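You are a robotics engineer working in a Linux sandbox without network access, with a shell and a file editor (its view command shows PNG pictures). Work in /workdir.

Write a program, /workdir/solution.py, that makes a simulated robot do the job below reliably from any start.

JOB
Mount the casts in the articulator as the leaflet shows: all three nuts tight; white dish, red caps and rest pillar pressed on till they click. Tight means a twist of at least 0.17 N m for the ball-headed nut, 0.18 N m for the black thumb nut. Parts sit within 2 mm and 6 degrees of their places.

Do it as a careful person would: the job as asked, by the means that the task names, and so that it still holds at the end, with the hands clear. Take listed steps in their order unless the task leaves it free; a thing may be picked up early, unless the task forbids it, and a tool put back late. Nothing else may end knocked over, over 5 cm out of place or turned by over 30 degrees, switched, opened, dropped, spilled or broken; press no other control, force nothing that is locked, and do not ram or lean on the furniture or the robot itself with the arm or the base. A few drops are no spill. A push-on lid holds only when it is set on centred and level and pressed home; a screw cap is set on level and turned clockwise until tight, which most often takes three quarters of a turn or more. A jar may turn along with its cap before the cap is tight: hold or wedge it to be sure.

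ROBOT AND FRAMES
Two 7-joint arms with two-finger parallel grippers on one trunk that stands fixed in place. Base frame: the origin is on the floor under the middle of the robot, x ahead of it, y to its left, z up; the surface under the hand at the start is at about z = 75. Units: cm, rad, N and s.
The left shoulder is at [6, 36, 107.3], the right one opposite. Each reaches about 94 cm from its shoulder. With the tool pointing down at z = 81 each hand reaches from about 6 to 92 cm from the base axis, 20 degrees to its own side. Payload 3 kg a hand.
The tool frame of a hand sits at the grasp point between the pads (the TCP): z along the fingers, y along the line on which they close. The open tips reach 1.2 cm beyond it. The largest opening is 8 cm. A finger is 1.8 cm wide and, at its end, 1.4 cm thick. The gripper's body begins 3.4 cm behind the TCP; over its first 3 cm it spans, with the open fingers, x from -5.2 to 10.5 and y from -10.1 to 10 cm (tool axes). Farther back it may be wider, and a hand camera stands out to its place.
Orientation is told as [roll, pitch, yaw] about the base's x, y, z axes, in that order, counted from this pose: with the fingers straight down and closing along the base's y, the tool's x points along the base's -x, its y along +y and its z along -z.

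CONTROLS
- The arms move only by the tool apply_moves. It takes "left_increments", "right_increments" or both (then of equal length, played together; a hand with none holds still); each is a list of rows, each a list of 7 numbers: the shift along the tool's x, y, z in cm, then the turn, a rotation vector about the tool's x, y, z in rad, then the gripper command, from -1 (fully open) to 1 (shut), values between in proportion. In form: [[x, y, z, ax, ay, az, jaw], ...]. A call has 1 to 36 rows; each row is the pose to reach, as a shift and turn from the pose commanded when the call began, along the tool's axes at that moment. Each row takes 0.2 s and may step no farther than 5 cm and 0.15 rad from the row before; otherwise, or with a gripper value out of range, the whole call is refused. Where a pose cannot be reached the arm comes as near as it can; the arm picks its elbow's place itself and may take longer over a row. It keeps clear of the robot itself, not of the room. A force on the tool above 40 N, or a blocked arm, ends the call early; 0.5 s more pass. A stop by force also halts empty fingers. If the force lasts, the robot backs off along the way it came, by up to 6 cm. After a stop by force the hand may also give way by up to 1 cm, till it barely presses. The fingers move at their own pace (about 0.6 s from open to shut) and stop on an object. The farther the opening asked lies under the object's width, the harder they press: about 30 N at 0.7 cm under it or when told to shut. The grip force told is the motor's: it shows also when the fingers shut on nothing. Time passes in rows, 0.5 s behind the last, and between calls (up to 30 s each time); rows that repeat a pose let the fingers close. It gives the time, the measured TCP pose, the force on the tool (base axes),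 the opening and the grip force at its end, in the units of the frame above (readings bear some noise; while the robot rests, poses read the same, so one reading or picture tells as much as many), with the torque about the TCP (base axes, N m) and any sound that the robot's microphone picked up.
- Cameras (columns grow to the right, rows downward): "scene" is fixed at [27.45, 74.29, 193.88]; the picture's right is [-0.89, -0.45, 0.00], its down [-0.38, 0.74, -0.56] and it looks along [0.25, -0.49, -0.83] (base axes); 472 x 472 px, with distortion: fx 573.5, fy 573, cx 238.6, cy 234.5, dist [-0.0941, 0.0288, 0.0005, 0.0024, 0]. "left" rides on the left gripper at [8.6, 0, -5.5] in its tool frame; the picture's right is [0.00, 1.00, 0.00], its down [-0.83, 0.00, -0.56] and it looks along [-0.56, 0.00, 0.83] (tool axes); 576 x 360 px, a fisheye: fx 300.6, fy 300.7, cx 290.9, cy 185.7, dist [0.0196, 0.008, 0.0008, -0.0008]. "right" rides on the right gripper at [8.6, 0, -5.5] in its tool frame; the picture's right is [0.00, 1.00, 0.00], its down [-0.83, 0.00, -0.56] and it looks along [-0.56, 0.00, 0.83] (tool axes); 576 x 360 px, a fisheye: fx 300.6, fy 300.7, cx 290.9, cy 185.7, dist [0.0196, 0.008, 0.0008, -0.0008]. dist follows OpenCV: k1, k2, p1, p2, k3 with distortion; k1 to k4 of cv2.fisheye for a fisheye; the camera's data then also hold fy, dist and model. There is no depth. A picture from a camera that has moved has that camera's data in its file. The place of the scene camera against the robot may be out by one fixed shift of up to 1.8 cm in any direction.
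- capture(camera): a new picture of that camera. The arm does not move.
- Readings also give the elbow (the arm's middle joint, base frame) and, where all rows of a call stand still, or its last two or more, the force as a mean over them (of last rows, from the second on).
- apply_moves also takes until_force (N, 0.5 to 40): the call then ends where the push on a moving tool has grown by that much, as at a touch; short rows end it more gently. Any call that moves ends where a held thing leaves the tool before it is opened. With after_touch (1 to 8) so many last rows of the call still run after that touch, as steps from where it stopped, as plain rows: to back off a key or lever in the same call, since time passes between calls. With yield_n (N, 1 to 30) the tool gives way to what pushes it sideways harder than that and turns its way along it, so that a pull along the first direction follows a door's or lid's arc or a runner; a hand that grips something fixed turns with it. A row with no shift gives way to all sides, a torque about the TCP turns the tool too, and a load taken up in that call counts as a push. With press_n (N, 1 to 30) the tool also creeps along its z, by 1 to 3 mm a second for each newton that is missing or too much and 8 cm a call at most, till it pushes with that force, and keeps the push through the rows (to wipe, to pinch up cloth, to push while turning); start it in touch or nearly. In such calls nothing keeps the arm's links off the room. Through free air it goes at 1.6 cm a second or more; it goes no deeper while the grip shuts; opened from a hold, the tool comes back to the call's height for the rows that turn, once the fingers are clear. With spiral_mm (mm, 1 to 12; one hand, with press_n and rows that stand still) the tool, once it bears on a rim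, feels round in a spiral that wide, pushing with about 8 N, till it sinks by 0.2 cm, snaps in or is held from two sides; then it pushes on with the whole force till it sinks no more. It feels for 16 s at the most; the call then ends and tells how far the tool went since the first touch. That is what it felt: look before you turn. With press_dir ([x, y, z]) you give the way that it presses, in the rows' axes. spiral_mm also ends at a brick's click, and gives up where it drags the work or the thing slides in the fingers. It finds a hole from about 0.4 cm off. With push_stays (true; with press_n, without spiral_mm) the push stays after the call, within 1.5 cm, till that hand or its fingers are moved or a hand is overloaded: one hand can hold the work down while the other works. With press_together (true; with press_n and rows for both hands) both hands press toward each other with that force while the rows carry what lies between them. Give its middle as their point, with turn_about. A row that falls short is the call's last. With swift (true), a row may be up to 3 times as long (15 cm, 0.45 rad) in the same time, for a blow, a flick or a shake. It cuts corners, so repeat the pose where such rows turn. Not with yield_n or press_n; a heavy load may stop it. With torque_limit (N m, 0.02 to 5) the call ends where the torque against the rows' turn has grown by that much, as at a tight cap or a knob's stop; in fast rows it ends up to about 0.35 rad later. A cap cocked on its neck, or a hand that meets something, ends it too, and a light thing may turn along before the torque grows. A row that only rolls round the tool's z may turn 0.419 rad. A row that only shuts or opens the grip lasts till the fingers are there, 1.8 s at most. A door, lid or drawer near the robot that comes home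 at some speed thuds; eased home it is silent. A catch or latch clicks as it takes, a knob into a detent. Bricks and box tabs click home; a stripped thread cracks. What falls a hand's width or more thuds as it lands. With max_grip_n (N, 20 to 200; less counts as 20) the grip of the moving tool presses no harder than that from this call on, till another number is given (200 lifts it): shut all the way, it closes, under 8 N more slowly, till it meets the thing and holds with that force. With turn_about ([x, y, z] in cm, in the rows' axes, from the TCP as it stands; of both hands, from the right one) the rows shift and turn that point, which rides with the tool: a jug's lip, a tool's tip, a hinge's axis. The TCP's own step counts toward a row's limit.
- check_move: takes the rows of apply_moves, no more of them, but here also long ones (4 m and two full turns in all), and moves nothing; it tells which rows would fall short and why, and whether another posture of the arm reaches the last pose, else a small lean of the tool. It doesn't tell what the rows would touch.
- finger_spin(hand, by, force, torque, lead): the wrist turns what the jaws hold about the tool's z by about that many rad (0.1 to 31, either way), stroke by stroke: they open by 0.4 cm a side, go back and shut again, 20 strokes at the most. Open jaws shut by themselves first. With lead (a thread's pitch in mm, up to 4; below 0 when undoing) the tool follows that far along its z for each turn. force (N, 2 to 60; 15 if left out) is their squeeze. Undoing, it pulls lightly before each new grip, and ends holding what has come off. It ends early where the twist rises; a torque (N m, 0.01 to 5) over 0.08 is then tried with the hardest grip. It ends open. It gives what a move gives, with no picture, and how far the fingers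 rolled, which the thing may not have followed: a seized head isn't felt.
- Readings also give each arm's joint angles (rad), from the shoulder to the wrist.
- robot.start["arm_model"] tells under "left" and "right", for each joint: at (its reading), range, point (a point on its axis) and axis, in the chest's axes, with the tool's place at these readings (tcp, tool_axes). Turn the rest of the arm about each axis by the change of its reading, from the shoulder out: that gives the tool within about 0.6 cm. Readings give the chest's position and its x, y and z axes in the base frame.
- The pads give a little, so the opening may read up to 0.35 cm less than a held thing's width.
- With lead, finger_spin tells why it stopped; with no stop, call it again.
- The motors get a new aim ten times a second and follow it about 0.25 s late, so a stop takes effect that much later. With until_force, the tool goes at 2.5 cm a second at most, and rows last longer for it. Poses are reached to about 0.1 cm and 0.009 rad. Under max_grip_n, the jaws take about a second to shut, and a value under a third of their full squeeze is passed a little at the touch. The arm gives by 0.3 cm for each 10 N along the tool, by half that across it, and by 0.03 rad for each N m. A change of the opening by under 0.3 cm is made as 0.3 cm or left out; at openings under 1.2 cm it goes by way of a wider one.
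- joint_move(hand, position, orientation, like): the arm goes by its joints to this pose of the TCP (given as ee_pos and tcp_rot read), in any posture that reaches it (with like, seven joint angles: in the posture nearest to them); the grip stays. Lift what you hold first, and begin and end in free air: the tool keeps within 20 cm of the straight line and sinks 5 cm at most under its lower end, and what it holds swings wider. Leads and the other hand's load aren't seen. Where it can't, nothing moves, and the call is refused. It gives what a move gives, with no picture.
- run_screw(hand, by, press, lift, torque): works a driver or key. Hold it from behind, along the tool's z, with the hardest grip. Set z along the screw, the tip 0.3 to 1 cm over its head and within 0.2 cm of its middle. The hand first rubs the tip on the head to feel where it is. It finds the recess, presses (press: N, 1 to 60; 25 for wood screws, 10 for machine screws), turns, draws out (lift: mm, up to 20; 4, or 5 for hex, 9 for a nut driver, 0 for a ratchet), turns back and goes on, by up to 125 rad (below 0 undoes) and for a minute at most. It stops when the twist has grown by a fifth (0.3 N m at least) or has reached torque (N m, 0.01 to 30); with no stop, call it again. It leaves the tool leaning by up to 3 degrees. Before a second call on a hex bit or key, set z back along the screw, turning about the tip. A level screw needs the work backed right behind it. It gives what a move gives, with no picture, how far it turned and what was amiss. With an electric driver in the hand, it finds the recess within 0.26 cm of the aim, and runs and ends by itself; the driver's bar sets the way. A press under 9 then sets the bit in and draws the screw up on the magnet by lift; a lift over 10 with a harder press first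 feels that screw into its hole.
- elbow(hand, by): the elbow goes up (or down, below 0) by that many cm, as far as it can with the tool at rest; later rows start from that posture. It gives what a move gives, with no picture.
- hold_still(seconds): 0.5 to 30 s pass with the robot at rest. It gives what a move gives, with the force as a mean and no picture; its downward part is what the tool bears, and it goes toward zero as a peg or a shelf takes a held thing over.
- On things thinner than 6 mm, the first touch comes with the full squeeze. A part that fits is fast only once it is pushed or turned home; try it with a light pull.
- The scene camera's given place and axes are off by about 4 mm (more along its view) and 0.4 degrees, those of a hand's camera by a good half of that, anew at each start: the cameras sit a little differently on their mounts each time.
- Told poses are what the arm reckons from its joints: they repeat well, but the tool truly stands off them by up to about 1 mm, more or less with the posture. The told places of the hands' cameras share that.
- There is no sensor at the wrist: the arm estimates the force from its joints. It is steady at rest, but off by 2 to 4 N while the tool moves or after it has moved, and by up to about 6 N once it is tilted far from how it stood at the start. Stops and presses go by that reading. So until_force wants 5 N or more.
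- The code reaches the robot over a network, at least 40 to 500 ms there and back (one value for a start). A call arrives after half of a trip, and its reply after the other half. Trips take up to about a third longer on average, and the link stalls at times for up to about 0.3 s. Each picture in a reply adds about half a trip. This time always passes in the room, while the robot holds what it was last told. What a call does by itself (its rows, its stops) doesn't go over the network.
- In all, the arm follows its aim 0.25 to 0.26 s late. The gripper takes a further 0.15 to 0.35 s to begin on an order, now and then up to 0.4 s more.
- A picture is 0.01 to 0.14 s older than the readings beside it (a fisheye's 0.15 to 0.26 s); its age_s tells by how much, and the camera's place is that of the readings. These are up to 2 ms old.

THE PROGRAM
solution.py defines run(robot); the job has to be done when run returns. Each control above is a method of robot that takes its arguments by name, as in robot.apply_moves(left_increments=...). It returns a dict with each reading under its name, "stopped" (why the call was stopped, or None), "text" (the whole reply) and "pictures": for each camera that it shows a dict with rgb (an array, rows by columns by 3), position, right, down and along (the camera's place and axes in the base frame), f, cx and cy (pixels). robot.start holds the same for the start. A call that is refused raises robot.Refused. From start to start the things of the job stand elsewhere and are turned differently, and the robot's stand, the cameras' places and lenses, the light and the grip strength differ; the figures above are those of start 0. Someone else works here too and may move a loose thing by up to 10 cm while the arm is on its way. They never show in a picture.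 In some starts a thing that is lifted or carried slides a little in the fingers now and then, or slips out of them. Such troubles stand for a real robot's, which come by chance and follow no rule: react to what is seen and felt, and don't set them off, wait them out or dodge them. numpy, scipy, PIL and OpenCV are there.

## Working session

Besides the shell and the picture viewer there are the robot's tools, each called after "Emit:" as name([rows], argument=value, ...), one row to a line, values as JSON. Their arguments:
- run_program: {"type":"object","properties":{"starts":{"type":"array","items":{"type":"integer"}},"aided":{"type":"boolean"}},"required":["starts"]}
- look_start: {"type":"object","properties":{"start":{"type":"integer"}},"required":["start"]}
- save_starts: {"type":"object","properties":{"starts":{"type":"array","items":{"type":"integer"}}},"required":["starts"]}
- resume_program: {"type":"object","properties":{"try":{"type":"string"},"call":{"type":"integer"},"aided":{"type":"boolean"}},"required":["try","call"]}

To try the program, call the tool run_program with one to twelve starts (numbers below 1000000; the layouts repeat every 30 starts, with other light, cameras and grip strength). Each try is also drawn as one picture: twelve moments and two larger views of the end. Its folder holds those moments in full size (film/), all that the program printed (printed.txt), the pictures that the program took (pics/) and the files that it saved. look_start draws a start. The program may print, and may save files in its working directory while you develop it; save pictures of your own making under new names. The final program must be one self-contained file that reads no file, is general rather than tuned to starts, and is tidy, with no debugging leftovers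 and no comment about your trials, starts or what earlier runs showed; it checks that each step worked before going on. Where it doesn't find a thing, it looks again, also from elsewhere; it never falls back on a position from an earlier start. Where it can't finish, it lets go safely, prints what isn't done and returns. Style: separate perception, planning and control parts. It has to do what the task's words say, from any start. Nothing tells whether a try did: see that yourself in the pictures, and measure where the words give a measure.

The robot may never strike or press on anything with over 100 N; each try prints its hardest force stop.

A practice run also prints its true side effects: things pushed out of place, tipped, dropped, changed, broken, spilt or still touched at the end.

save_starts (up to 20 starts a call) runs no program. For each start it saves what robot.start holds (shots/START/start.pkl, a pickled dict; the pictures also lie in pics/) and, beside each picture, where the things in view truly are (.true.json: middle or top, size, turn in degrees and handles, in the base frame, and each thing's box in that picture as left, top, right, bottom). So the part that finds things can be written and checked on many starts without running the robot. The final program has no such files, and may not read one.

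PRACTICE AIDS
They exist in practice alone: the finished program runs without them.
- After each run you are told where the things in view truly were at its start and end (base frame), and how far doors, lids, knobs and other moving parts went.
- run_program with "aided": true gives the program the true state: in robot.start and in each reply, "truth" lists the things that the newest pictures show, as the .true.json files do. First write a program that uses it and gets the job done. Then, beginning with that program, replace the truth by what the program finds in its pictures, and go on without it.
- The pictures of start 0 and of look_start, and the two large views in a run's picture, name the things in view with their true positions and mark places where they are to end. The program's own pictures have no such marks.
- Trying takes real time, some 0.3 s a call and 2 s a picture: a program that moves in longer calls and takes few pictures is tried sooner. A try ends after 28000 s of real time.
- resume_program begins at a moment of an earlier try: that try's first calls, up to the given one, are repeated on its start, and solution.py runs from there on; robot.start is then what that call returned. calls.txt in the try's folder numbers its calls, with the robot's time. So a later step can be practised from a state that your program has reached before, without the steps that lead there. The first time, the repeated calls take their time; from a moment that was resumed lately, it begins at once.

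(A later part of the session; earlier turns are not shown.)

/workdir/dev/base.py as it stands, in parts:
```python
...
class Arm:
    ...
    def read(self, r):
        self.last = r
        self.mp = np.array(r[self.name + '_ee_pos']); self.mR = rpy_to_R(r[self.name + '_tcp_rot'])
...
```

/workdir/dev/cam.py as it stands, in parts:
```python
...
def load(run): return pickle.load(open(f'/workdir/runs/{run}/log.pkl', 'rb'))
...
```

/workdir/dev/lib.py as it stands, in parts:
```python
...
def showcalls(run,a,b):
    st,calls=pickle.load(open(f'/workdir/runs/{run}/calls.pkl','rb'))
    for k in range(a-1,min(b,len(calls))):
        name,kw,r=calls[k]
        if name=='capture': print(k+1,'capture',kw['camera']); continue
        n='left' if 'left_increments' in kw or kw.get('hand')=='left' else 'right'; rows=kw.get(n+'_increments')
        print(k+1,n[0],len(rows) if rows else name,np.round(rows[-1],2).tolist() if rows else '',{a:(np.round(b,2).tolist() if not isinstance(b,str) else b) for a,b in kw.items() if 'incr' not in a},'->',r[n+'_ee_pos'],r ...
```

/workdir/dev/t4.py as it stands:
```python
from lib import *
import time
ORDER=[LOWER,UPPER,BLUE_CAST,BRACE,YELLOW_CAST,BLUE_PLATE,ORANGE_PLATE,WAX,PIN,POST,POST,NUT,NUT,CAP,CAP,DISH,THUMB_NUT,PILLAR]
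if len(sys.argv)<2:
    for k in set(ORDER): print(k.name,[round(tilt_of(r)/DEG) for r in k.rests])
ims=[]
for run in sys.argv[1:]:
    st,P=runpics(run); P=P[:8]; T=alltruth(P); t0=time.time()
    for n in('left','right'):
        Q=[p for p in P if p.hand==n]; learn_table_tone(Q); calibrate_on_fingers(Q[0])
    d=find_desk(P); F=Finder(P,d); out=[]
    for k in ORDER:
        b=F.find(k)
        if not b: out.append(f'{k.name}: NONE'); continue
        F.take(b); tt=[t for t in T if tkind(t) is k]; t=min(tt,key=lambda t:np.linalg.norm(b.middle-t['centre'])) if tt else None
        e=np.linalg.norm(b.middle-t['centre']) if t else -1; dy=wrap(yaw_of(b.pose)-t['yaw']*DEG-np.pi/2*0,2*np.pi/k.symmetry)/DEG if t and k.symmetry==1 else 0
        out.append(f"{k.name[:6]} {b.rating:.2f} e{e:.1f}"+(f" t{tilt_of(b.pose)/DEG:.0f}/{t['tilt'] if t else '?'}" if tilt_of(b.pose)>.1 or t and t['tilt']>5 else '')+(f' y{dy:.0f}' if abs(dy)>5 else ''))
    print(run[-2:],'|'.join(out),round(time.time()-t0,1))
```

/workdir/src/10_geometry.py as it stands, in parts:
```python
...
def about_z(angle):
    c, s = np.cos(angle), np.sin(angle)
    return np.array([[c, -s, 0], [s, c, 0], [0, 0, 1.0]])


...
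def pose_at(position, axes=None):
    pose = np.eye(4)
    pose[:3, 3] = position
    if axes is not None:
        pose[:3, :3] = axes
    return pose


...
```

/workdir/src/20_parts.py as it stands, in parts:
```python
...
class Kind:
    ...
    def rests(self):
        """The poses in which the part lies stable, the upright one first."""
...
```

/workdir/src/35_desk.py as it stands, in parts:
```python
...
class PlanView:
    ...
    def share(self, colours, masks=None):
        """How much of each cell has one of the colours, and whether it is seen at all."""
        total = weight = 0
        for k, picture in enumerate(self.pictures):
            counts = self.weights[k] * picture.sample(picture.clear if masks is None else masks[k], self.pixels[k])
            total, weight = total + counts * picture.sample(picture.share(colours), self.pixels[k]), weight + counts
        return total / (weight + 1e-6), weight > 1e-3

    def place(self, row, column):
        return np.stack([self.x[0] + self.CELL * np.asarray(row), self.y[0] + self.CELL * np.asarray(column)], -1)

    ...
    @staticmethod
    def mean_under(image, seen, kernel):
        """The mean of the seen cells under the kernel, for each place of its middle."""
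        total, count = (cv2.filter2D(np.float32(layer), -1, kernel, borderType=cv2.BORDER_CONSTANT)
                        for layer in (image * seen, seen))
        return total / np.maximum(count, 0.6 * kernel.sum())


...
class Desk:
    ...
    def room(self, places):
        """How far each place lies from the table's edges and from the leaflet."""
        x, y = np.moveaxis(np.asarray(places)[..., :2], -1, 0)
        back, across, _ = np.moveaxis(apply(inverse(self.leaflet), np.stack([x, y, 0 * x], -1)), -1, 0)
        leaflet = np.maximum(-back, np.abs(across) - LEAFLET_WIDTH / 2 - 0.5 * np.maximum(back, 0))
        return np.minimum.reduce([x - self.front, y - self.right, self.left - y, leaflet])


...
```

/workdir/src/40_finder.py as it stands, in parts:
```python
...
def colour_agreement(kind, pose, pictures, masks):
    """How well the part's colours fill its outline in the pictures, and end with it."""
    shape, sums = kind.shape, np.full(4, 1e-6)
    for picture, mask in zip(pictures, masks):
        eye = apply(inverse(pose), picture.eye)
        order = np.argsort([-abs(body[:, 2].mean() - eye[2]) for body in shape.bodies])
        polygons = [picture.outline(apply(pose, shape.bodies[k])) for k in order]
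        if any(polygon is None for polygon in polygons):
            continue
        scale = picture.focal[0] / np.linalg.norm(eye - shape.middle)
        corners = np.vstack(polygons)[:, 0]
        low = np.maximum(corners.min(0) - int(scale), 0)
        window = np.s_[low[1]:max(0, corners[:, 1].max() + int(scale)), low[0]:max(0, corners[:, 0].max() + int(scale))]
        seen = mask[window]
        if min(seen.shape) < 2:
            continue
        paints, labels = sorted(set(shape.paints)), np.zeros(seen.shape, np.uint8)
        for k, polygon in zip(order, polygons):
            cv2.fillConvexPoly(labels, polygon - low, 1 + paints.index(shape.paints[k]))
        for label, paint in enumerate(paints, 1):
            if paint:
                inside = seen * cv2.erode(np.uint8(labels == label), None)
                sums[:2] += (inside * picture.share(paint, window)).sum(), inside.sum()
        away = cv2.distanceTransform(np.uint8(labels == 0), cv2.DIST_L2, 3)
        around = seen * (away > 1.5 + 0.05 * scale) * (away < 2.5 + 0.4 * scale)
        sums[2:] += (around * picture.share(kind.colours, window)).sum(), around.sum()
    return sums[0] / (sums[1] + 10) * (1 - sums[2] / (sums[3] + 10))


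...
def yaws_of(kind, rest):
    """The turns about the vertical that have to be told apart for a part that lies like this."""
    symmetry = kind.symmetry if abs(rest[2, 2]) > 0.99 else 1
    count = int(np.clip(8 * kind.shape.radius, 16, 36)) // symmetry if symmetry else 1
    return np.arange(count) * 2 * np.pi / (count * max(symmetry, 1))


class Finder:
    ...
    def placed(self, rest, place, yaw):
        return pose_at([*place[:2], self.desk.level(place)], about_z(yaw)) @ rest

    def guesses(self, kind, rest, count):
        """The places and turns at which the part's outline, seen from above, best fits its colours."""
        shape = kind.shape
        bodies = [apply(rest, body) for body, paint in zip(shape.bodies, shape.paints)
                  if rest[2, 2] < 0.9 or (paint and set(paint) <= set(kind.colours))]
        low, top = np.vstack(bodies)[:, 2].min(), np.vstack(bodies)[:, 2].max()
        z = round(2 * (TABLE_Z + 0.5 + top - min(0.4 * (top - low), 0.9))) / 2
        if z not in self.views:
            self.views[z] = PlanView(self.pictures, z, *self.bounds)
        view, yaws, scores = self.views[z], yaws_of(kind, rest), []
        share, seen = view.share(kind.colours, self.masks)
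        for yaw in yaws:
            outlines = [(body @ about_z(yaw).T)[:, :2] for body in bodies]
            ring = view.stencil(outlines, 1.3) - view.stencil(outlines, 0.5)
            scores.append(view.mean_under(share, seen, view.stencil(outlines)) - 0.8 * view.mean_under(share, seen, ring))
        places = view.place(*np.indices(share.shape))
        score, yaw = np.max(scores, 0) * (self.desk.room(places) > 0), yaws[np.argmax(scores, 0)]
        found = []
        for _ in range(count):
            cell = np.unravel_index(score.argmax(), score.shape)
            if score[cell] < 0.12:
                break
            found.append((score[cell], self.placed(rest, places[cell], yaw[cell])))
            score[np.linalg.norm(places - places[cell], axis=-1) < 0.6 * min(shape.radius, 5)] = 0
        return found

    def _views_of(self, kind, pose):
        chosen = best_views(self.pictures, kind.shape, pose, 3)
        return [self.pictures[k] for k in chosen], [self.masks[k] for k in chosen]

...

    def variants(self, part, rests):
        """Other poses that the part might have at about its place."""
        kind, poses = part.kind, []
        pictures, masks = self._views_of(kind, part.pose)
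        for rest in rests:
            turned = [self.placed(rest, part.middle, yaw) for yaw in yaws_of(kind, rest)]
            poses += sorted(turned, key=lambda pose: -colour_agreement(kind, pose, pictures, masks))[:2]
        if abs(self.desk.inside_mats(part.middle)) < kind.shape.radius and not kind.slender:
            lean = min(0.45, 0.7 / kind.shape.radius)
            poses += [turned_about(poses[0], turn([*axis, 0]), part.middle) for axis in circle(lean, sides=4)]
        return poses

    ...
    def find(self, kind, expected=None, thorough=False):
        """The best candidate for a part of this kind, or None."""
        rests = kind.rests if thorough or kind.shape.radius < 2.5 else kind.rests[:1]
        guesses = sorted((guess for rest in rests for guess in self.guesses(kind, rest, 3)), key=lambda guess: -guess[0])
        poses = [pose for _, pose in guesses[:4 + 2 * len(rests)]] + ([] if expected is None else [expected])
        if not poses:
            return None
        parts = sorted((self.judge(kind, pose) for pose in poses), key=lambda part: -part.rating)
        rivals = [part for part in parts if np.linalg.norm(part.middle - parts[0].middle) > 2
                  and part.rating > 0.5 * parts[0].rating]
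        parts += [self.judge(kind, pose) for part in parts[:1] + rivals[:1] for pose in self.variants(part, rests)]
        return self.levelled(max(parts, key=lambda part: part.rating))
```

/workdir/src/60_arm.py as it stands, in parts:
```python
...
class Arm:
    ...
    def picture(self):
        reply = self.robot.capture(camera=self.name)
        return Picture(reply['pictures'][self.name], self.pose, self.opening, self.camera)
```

View /workdir/view/a.png

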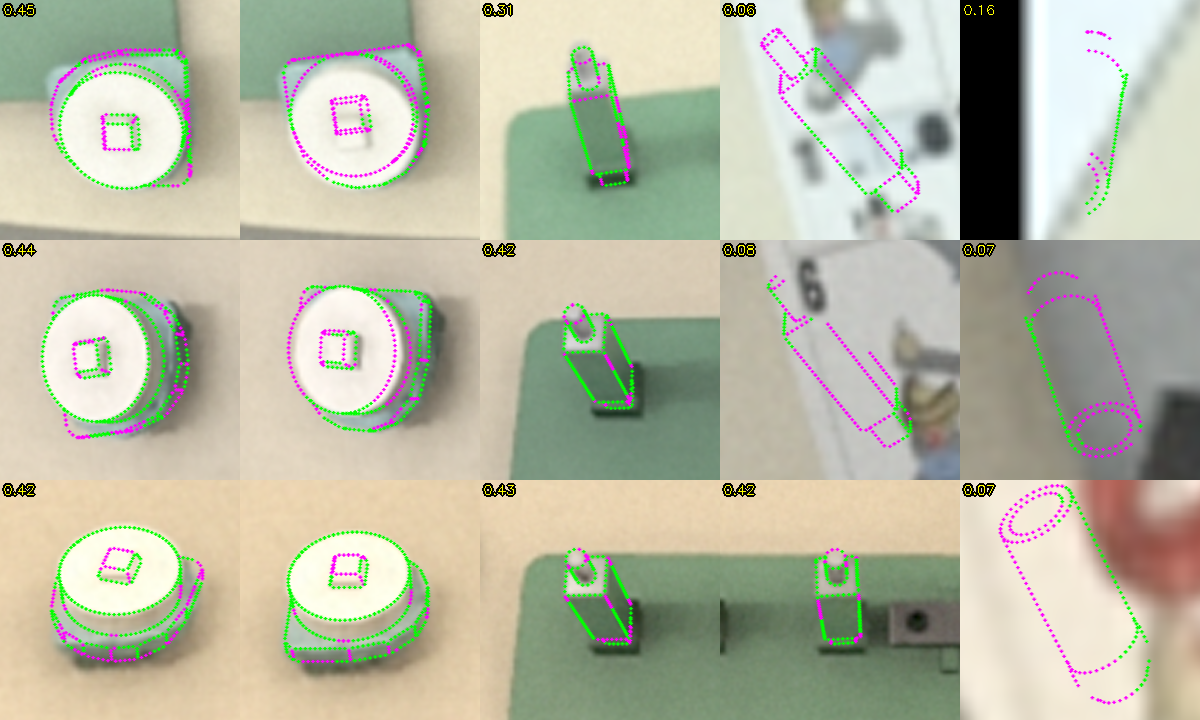

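```bash
cd /workdir && python3 - <<'E'
p='src/40_finder.py'; s=open(p).read()
s=s.replace('''    shape, sums = kind.shape, np.full(4, 1e-6)
''','''    shape = kind.shape
    paints = sorted(set(shape.paints))
    colours = {name for paint in paints for name in paint}
    filled, areas, spill = np.zeros(len(paints)), np.zeros(len(paints)), np.zeros(2)
''')
s=s.replace('''        paints, labels = sorted(set(shape.paints)), np.zeros(seen.shape, np.uint8)
''','''        labels = np.zeros(seen.shape, np.uint8)
''')
s=s.replace('''        for label, paint in enumerate(paints, 1):
            if paint:
                inside = seen * cv2.erode(np.uint8(labels == label), None)
                sums[:2] += (inside * picture.share(paint, window)).sum(), inside.sum()
''','''        for k, paint in enumerate(paints):
            if paint:
                inside = seen * cv2.erode(np.uint8(labels == k + 1), None)
                filled[k] += (inside * picture.share(paint, window)).sum()
                areas[k] += inside.sum()
''')
s=s.replace('''        sums[2:] += (around * picture.share(kind.colours, window)).sum(), around.sum()
    return sums[0] / (sums[1] + 10) * (1 - sums[2] / (sums[3] + 10))
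''','''        spill += (around * picture.share(colours, window)).sum(), around.sum()
    return np.average(filled / (areas + 8), weights=np.sqrt(areas) + 1e-6) * (1 - spill[0] / (spill[1] + 10)) ** 2
''')
s=s.replace('''        self.bounds = ((desk.front, desk.right), (desk.front + 65, desk.left)) if around is None else \\
            (around[:2] - 18, around[:2] + 18)
''','''        whole = (desk.front - 4, desk.right - 4), (desk.front + 66, desk.left + 4)
        self.bounds = whole if around is None else (around[:2] - 18, around[:2] + 18)
''')
s=s.replace("- 0.8 * view.mean_under(share, seen, ring))","- view.mean_under(share, seen, ring, 0.2))")
s=s.replace("(self.desk.room(places) > 0)","(self.desk.room(places) > 0.8)")
s=s.replace('''            found.append((score[cell], self.placed(rest, places[cell], yaw[cell])))''','''            found.append(self.placed(rest, places[cell], yaw[cell]))''')
a=s.index('    def variants('); b=s.index('        if abs(self.desk.inside_mats')
s=s[:a]+'''    def likeliest(self, kind, poses, count):
        return sorted(poses, key=lambda pose: -colour_agreement(kind, pose, *self._views_of(kind, pose)))[:count]

    def variants(self, part, rests):
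        """Other poses that the part might have at about its place."""
        kind, poses = part.kind, []
        for rest in rests:
            poses += self.likeliest(kind, [self.placed(rest, part.middle, yaw) for yaw in yaws_of(kind, rest)], 2)
        if kind.symmetry == 1:
            poses += self.likeliest(kind, [part.pose @ pose_at([0, 0, 0], about_z(yaw)) for yaw in yaws_of(kind, rests[0])], 3)
'''+s[b:]
s=s.replace('''        guesses = sorted((guess for rest in rests for guess in self.guesses(kind, rest, 3)), key=lambda guess: -guess[0])
        poses = [pose for _, pose in guesses[:4 + 2 * len(rests)]] + ([] if expected is None else [expected])
''','''        poses = [pose for rest in rests for pose in self.likeliest(kind, self.guesses(kind, rest, 12), 3)]
        poses += [] if expected is None else [expected]
''')
open(p,'w').write(s)
p='src/35_desk.py'; s=open(p).read()
s=s.replace("def mean_under(image, seen, kernel):","def mean_under(image, seen, kernel, least=0.6):").replace("np.maximum(count, 0.6 * kernel.sum())","np.maximum(count, least * kernel.sum())")
open(p,'w').write(s)
E
cd dev; python3 t4.py 008_start3{0,1,2} > /tmp/o1 & python3 t4.py 008_start3{3,4,5} > /tmp/o2; wait; cat /tmp/o1 /tmp/o2
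```

```text
30 lower  0.52 e0.2|upper  0.59 e0.2 t7/6|blue c 0.54 e0.2 t15/14|brace 0.49 e0.3|yellow 0.56 e0.3|blue p 0.69 e0.2|orange 0.59 e0.2|wax bi 0.54 e0.3|pin 0.35 e0.3|post 0.42 e0.4|post 0.32 e0.5|ball-h 0.60 e0.1|ball-h 0.48 e0.1|red ca 0.44 e0.4 t55/27|red ca 0.36 e5.0 t173/27|white  0.64 e0.1 t180/0|thumb  0.49 e0.1|rest p 0.36 e-1.0 t90/? 16.2
31 lower  0.46 e0.3|upper  0.66 e0.2|blue c 0.60 e0.3|brace 0.30 e0.2|yellow 0.58 e0.4|blue p 0.71 e0.4|orange 0.63 e0.3|wax bi 0.54 e0.3|pin 0.51 e0.2|post 0.51 e0.3|post 0.46 e0.4|ball-h 0.63 e0.4|ball-h 0.51 e0.2|red ca 0.58 e0.2|red ca 0.58 e21.2|white  0.57 e0.3|thumb  0.63 e0.3|rest p 0.38 e-1.0 t87/? 14.6
32 lower  0.50 e0.2|upper  0.55 e0.3 t6/6|blue c 0.45 e0.6|brace 0.48 e0.2|yellow 0.62 e0.1|blue p 0.69 e0.1|orange 0.69 e0.3|wax bi 0.52 e0.1|pin 0.38 e0.2|post 0.42 e0.3|post 0.38 e0.7|ball-h 0.52 e0.2|ball-h 0.50 e0.2|red ca 0.54 e0.3 t6/0|red ca 0.51 e15.8|white  0.54 e0.3|thumb  0.52 e0.1|rest p 0.37 e-1.0 t90/? 14.7
33 lower  0.51 e0.3|upper  0.50 e0.3|blue c 0.51 e0.3|brace 0.46 e0.6 t7/0|yellow 0.63 e0.2|blue p 0.58 e0.3|orange 0.65 e0.3|wax bi 0.56 e0.2|pin 0.41 e0.3|post 0.42 e0.3|post 0.37 e0.2|ball-h 0.64 e0.3|ball-h 0.54 e0.4|red ca 0.60 e0.5|red ca 0.57 e8.0|white  0.67 e0.3 t180/0|thumb  0.51 e0.3|rest p 0.29 e-1.0 t86/? 16.2
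34 lower  0.51 e0.3|upper  0.48 e0.4 t6/7|blue c 0.33 e0.7 y-116|brace 0.44 e0.5|yellow 0.51 e0.2 t7/0|blue p 0.61 e0.5|orange 0.63 e0.2|wax bi 0.54 e0.3|pin 0.38 e0.5|post 0.37 e0.6|post 0.27 e0.7|ball-h 0.54 e0.2|ball-h 0.48 e0.2|red ca 0.61 e14.9|red ca 0.57 e0.2|white  0.52 e0.2 t180/0|thumb  0.60 e0.2 t26/27|rest p 0.36 e-1.0 t96/? 14.7
35 lower  0.38 e0.2|upper  0.49 e0.1 t6/6|blue c 0.51 e0.0|brace 0.35 e0.2|yellow 0.67 e0.2|blue p 0.73 e0.2|orange 0.68 e0.2|wax bi 0.54 e0.2|pin 0.46 e0.1|post 0.54 e0.1|post 0.50 e0.2|ball-h 0.64 e0.1|ball-h 0.62 e0.1|red ca 0.56 e14.0 t0/180|red ca 0.48 e0.3 t0/180|white  0.55 e0.1 t6/0|thumb  0.49 e0.1|rest p 0.23 e-1.0 t90/? 15.0
```

```bash
cd /workdir/dev && python3 - <<'E'
from lib import *
st,calls=pickle.load(open('/workdir/runs/010_start22/calls.pkl','rb'))
k=[i for i,(n,kw,r) in enumerate(calls) if 'heard' in r['text']][0]
showcalls('010_start22',k-3,k+5)
st,calls=pickle.load(open('/workdir/runs/011_start22/calls.pkl','rb'))
k=[i for i,(n,kw,r) in enumerate(calls) if n=='finger_spin'][0]
showcalls('011_start22',k-8,k+2)
print([ (r['t']) for n,kw,r in calls if n=='finger_spin'])
E
```

```text
45 capture right
46 r 2 [-0.05, -0.01, 0.2, 0.0, -0.0, 0.0, 1.0] {} -> [48.16, 3.85, 79.18] [0.009, -0.014, -0.067] [0.7, 0.1, 1.0] 2.71 
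47 r 8 [-0.01, -0.01, 1.43, 0.0, -0.0, -0.0, 1.0] {'until_force': 8} -> [48.31, 3.84, 78.21] [0.006, -0.019, -0.067] [-1.0, -1.6, -0.4] 2.67 stopped in row 8 (right hand): the force on the tool changed
48 r 8 [0.0, 0.0, 0.0, 0.0, 0.0, 0.0, 1.0] {'press_n': 12, 'press_dir': [0.02, -0.01, 1.0]} -> [48.3, 3.86, 78.19] [0.007, -0.023, -0.066] [-1.7, -3.2, 10.4] 2.67 
49 r 8 [0.0, 0.0, 0.0, 0.0, 0.0, 0.0, 1.0] {'press_n': 20, 'press_dir': [0.02, -0.01, 1.0]} -> [48.27, 3.86, 78.07] [0.007, -0.022, -0.068] [-6.9, -8.0, 20.8] 2.67 
50 r 3 [0.0, 0.0, 0.0, 0.0, 0.0, 0.0, 0.08] {} -> [48.27, 3.85, 78.07] [0.01, -0.021, -0.066] [-0.3, -2.1, -0.1] 3.7 
51 r 2 [-0.11, 0.03, -5.0, -0.0, 0.0, -0.0, 0.08] {} -> [48.19, 3.82, 82.13] [0.01, -0.019, -0.066] [1.6, -1.7, 0.6] 3.7 
52 r 1 [-0.1, 0.04, -0.94, -0.0, -0.0, -0.0, 0.08] {} -> [48.34, 3.87, 83.18] [0.012, -0.021, -0.066] [1.1, -1.1, -0.6] 3.7 
53 r 4 [-0.58, -0.12, -0.37, 0.01, 0.02, 0.2, -1.0] {} -> [48.92, 3.72, 83.52] [-0.008, -0.002, -0.262] [0.8, -0.1, -0.7] 7.99 
55 l 2 [0.01, -0.19, 0.15, 0.0, -0.0, 0.0, 1.0] {} -> [60.39, 7.47, 87.17] [0.002, 0.019, -0.066] [2.6, 7.4, 0.0] 2.38 
56 l 11 [-0.03, -0.01, 1.53, 0.0, -0.0, 0.0, 1.0] {'until_force': 6} -> [60.4, 7.47, 86.46] [-0.004, 0.021, -0.065] [2.1, 6.1, 2.2] 2.38 stopped in row 6 (left hand): the force on the tool changed 
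57 l 1 [0.02, -0.0, -0.8, 0.0, 0.0, 0.0, 1.0] {} -> [60.37, 7.4, 87.17] [-0.002, 0.019, -0.066] [2.5, 5.0, -1.8] 2.38 
58 l 2 [-0.01, 0.28, 0.25, 0.0, -0.0, 0.0, 1.0] {} -> [60.38, 7.53, 87.01] [-0.014, 0.019, -0.075] [2.4, 1.4, 0.0] 2.38 
59 l 9 [-0.04, 0.08, 1.71, -0.0, -0.0, -0.0, 1.0] {'until_force': 8} -> [60.42, 7.54, 86.45] [-0.014, 0.021, -0.075] [1.8, 2.3, 1.3] 2.38 stopped in row 6 (left hand): the force on the tool changed 
60 l 6 [0.0, 0.0, 0.0, -0.0, -0.0, 0.6, 1.0] {'press_n': 7} -> [60.39, 7.56, 86.43] [-0.019, 0.009, -0.677] [1.9, 1.9, 5.0] 2.38 
61 l 6 [0.0, 0.0, 0.0, -0.0, -0.0, 0.6, 1.0] {'press_n': 7} -> [60.35, 7.55, 86.42] [-0.021, -0.005, -1.271] [0.5, 2.2, 4.8] 2.38 
62 l 6 [0.0, 0.0, 0.0, 0.0, 0.0, 0.6, 1.0] {'press_n': 7} -> [60.34, 7.54, 86.41] [-0.018, -0.014, -1.873] [1.1, 2.5, 5.0] 2.38 
63 capture left
64 l finger_spin  {'hand': 'left', 'by': 6.3, 'force': 20, 'torque': 0.22, 'lead': 1.5} -> [60.3, 7.63, 86.27] [-0.017, -0.012, -1.888] [1.2, 2.0, -0.2] 3.8 
65 capture left
[301.4, 331.5, 361.4, 392.2, 422.6, 451.8]
```

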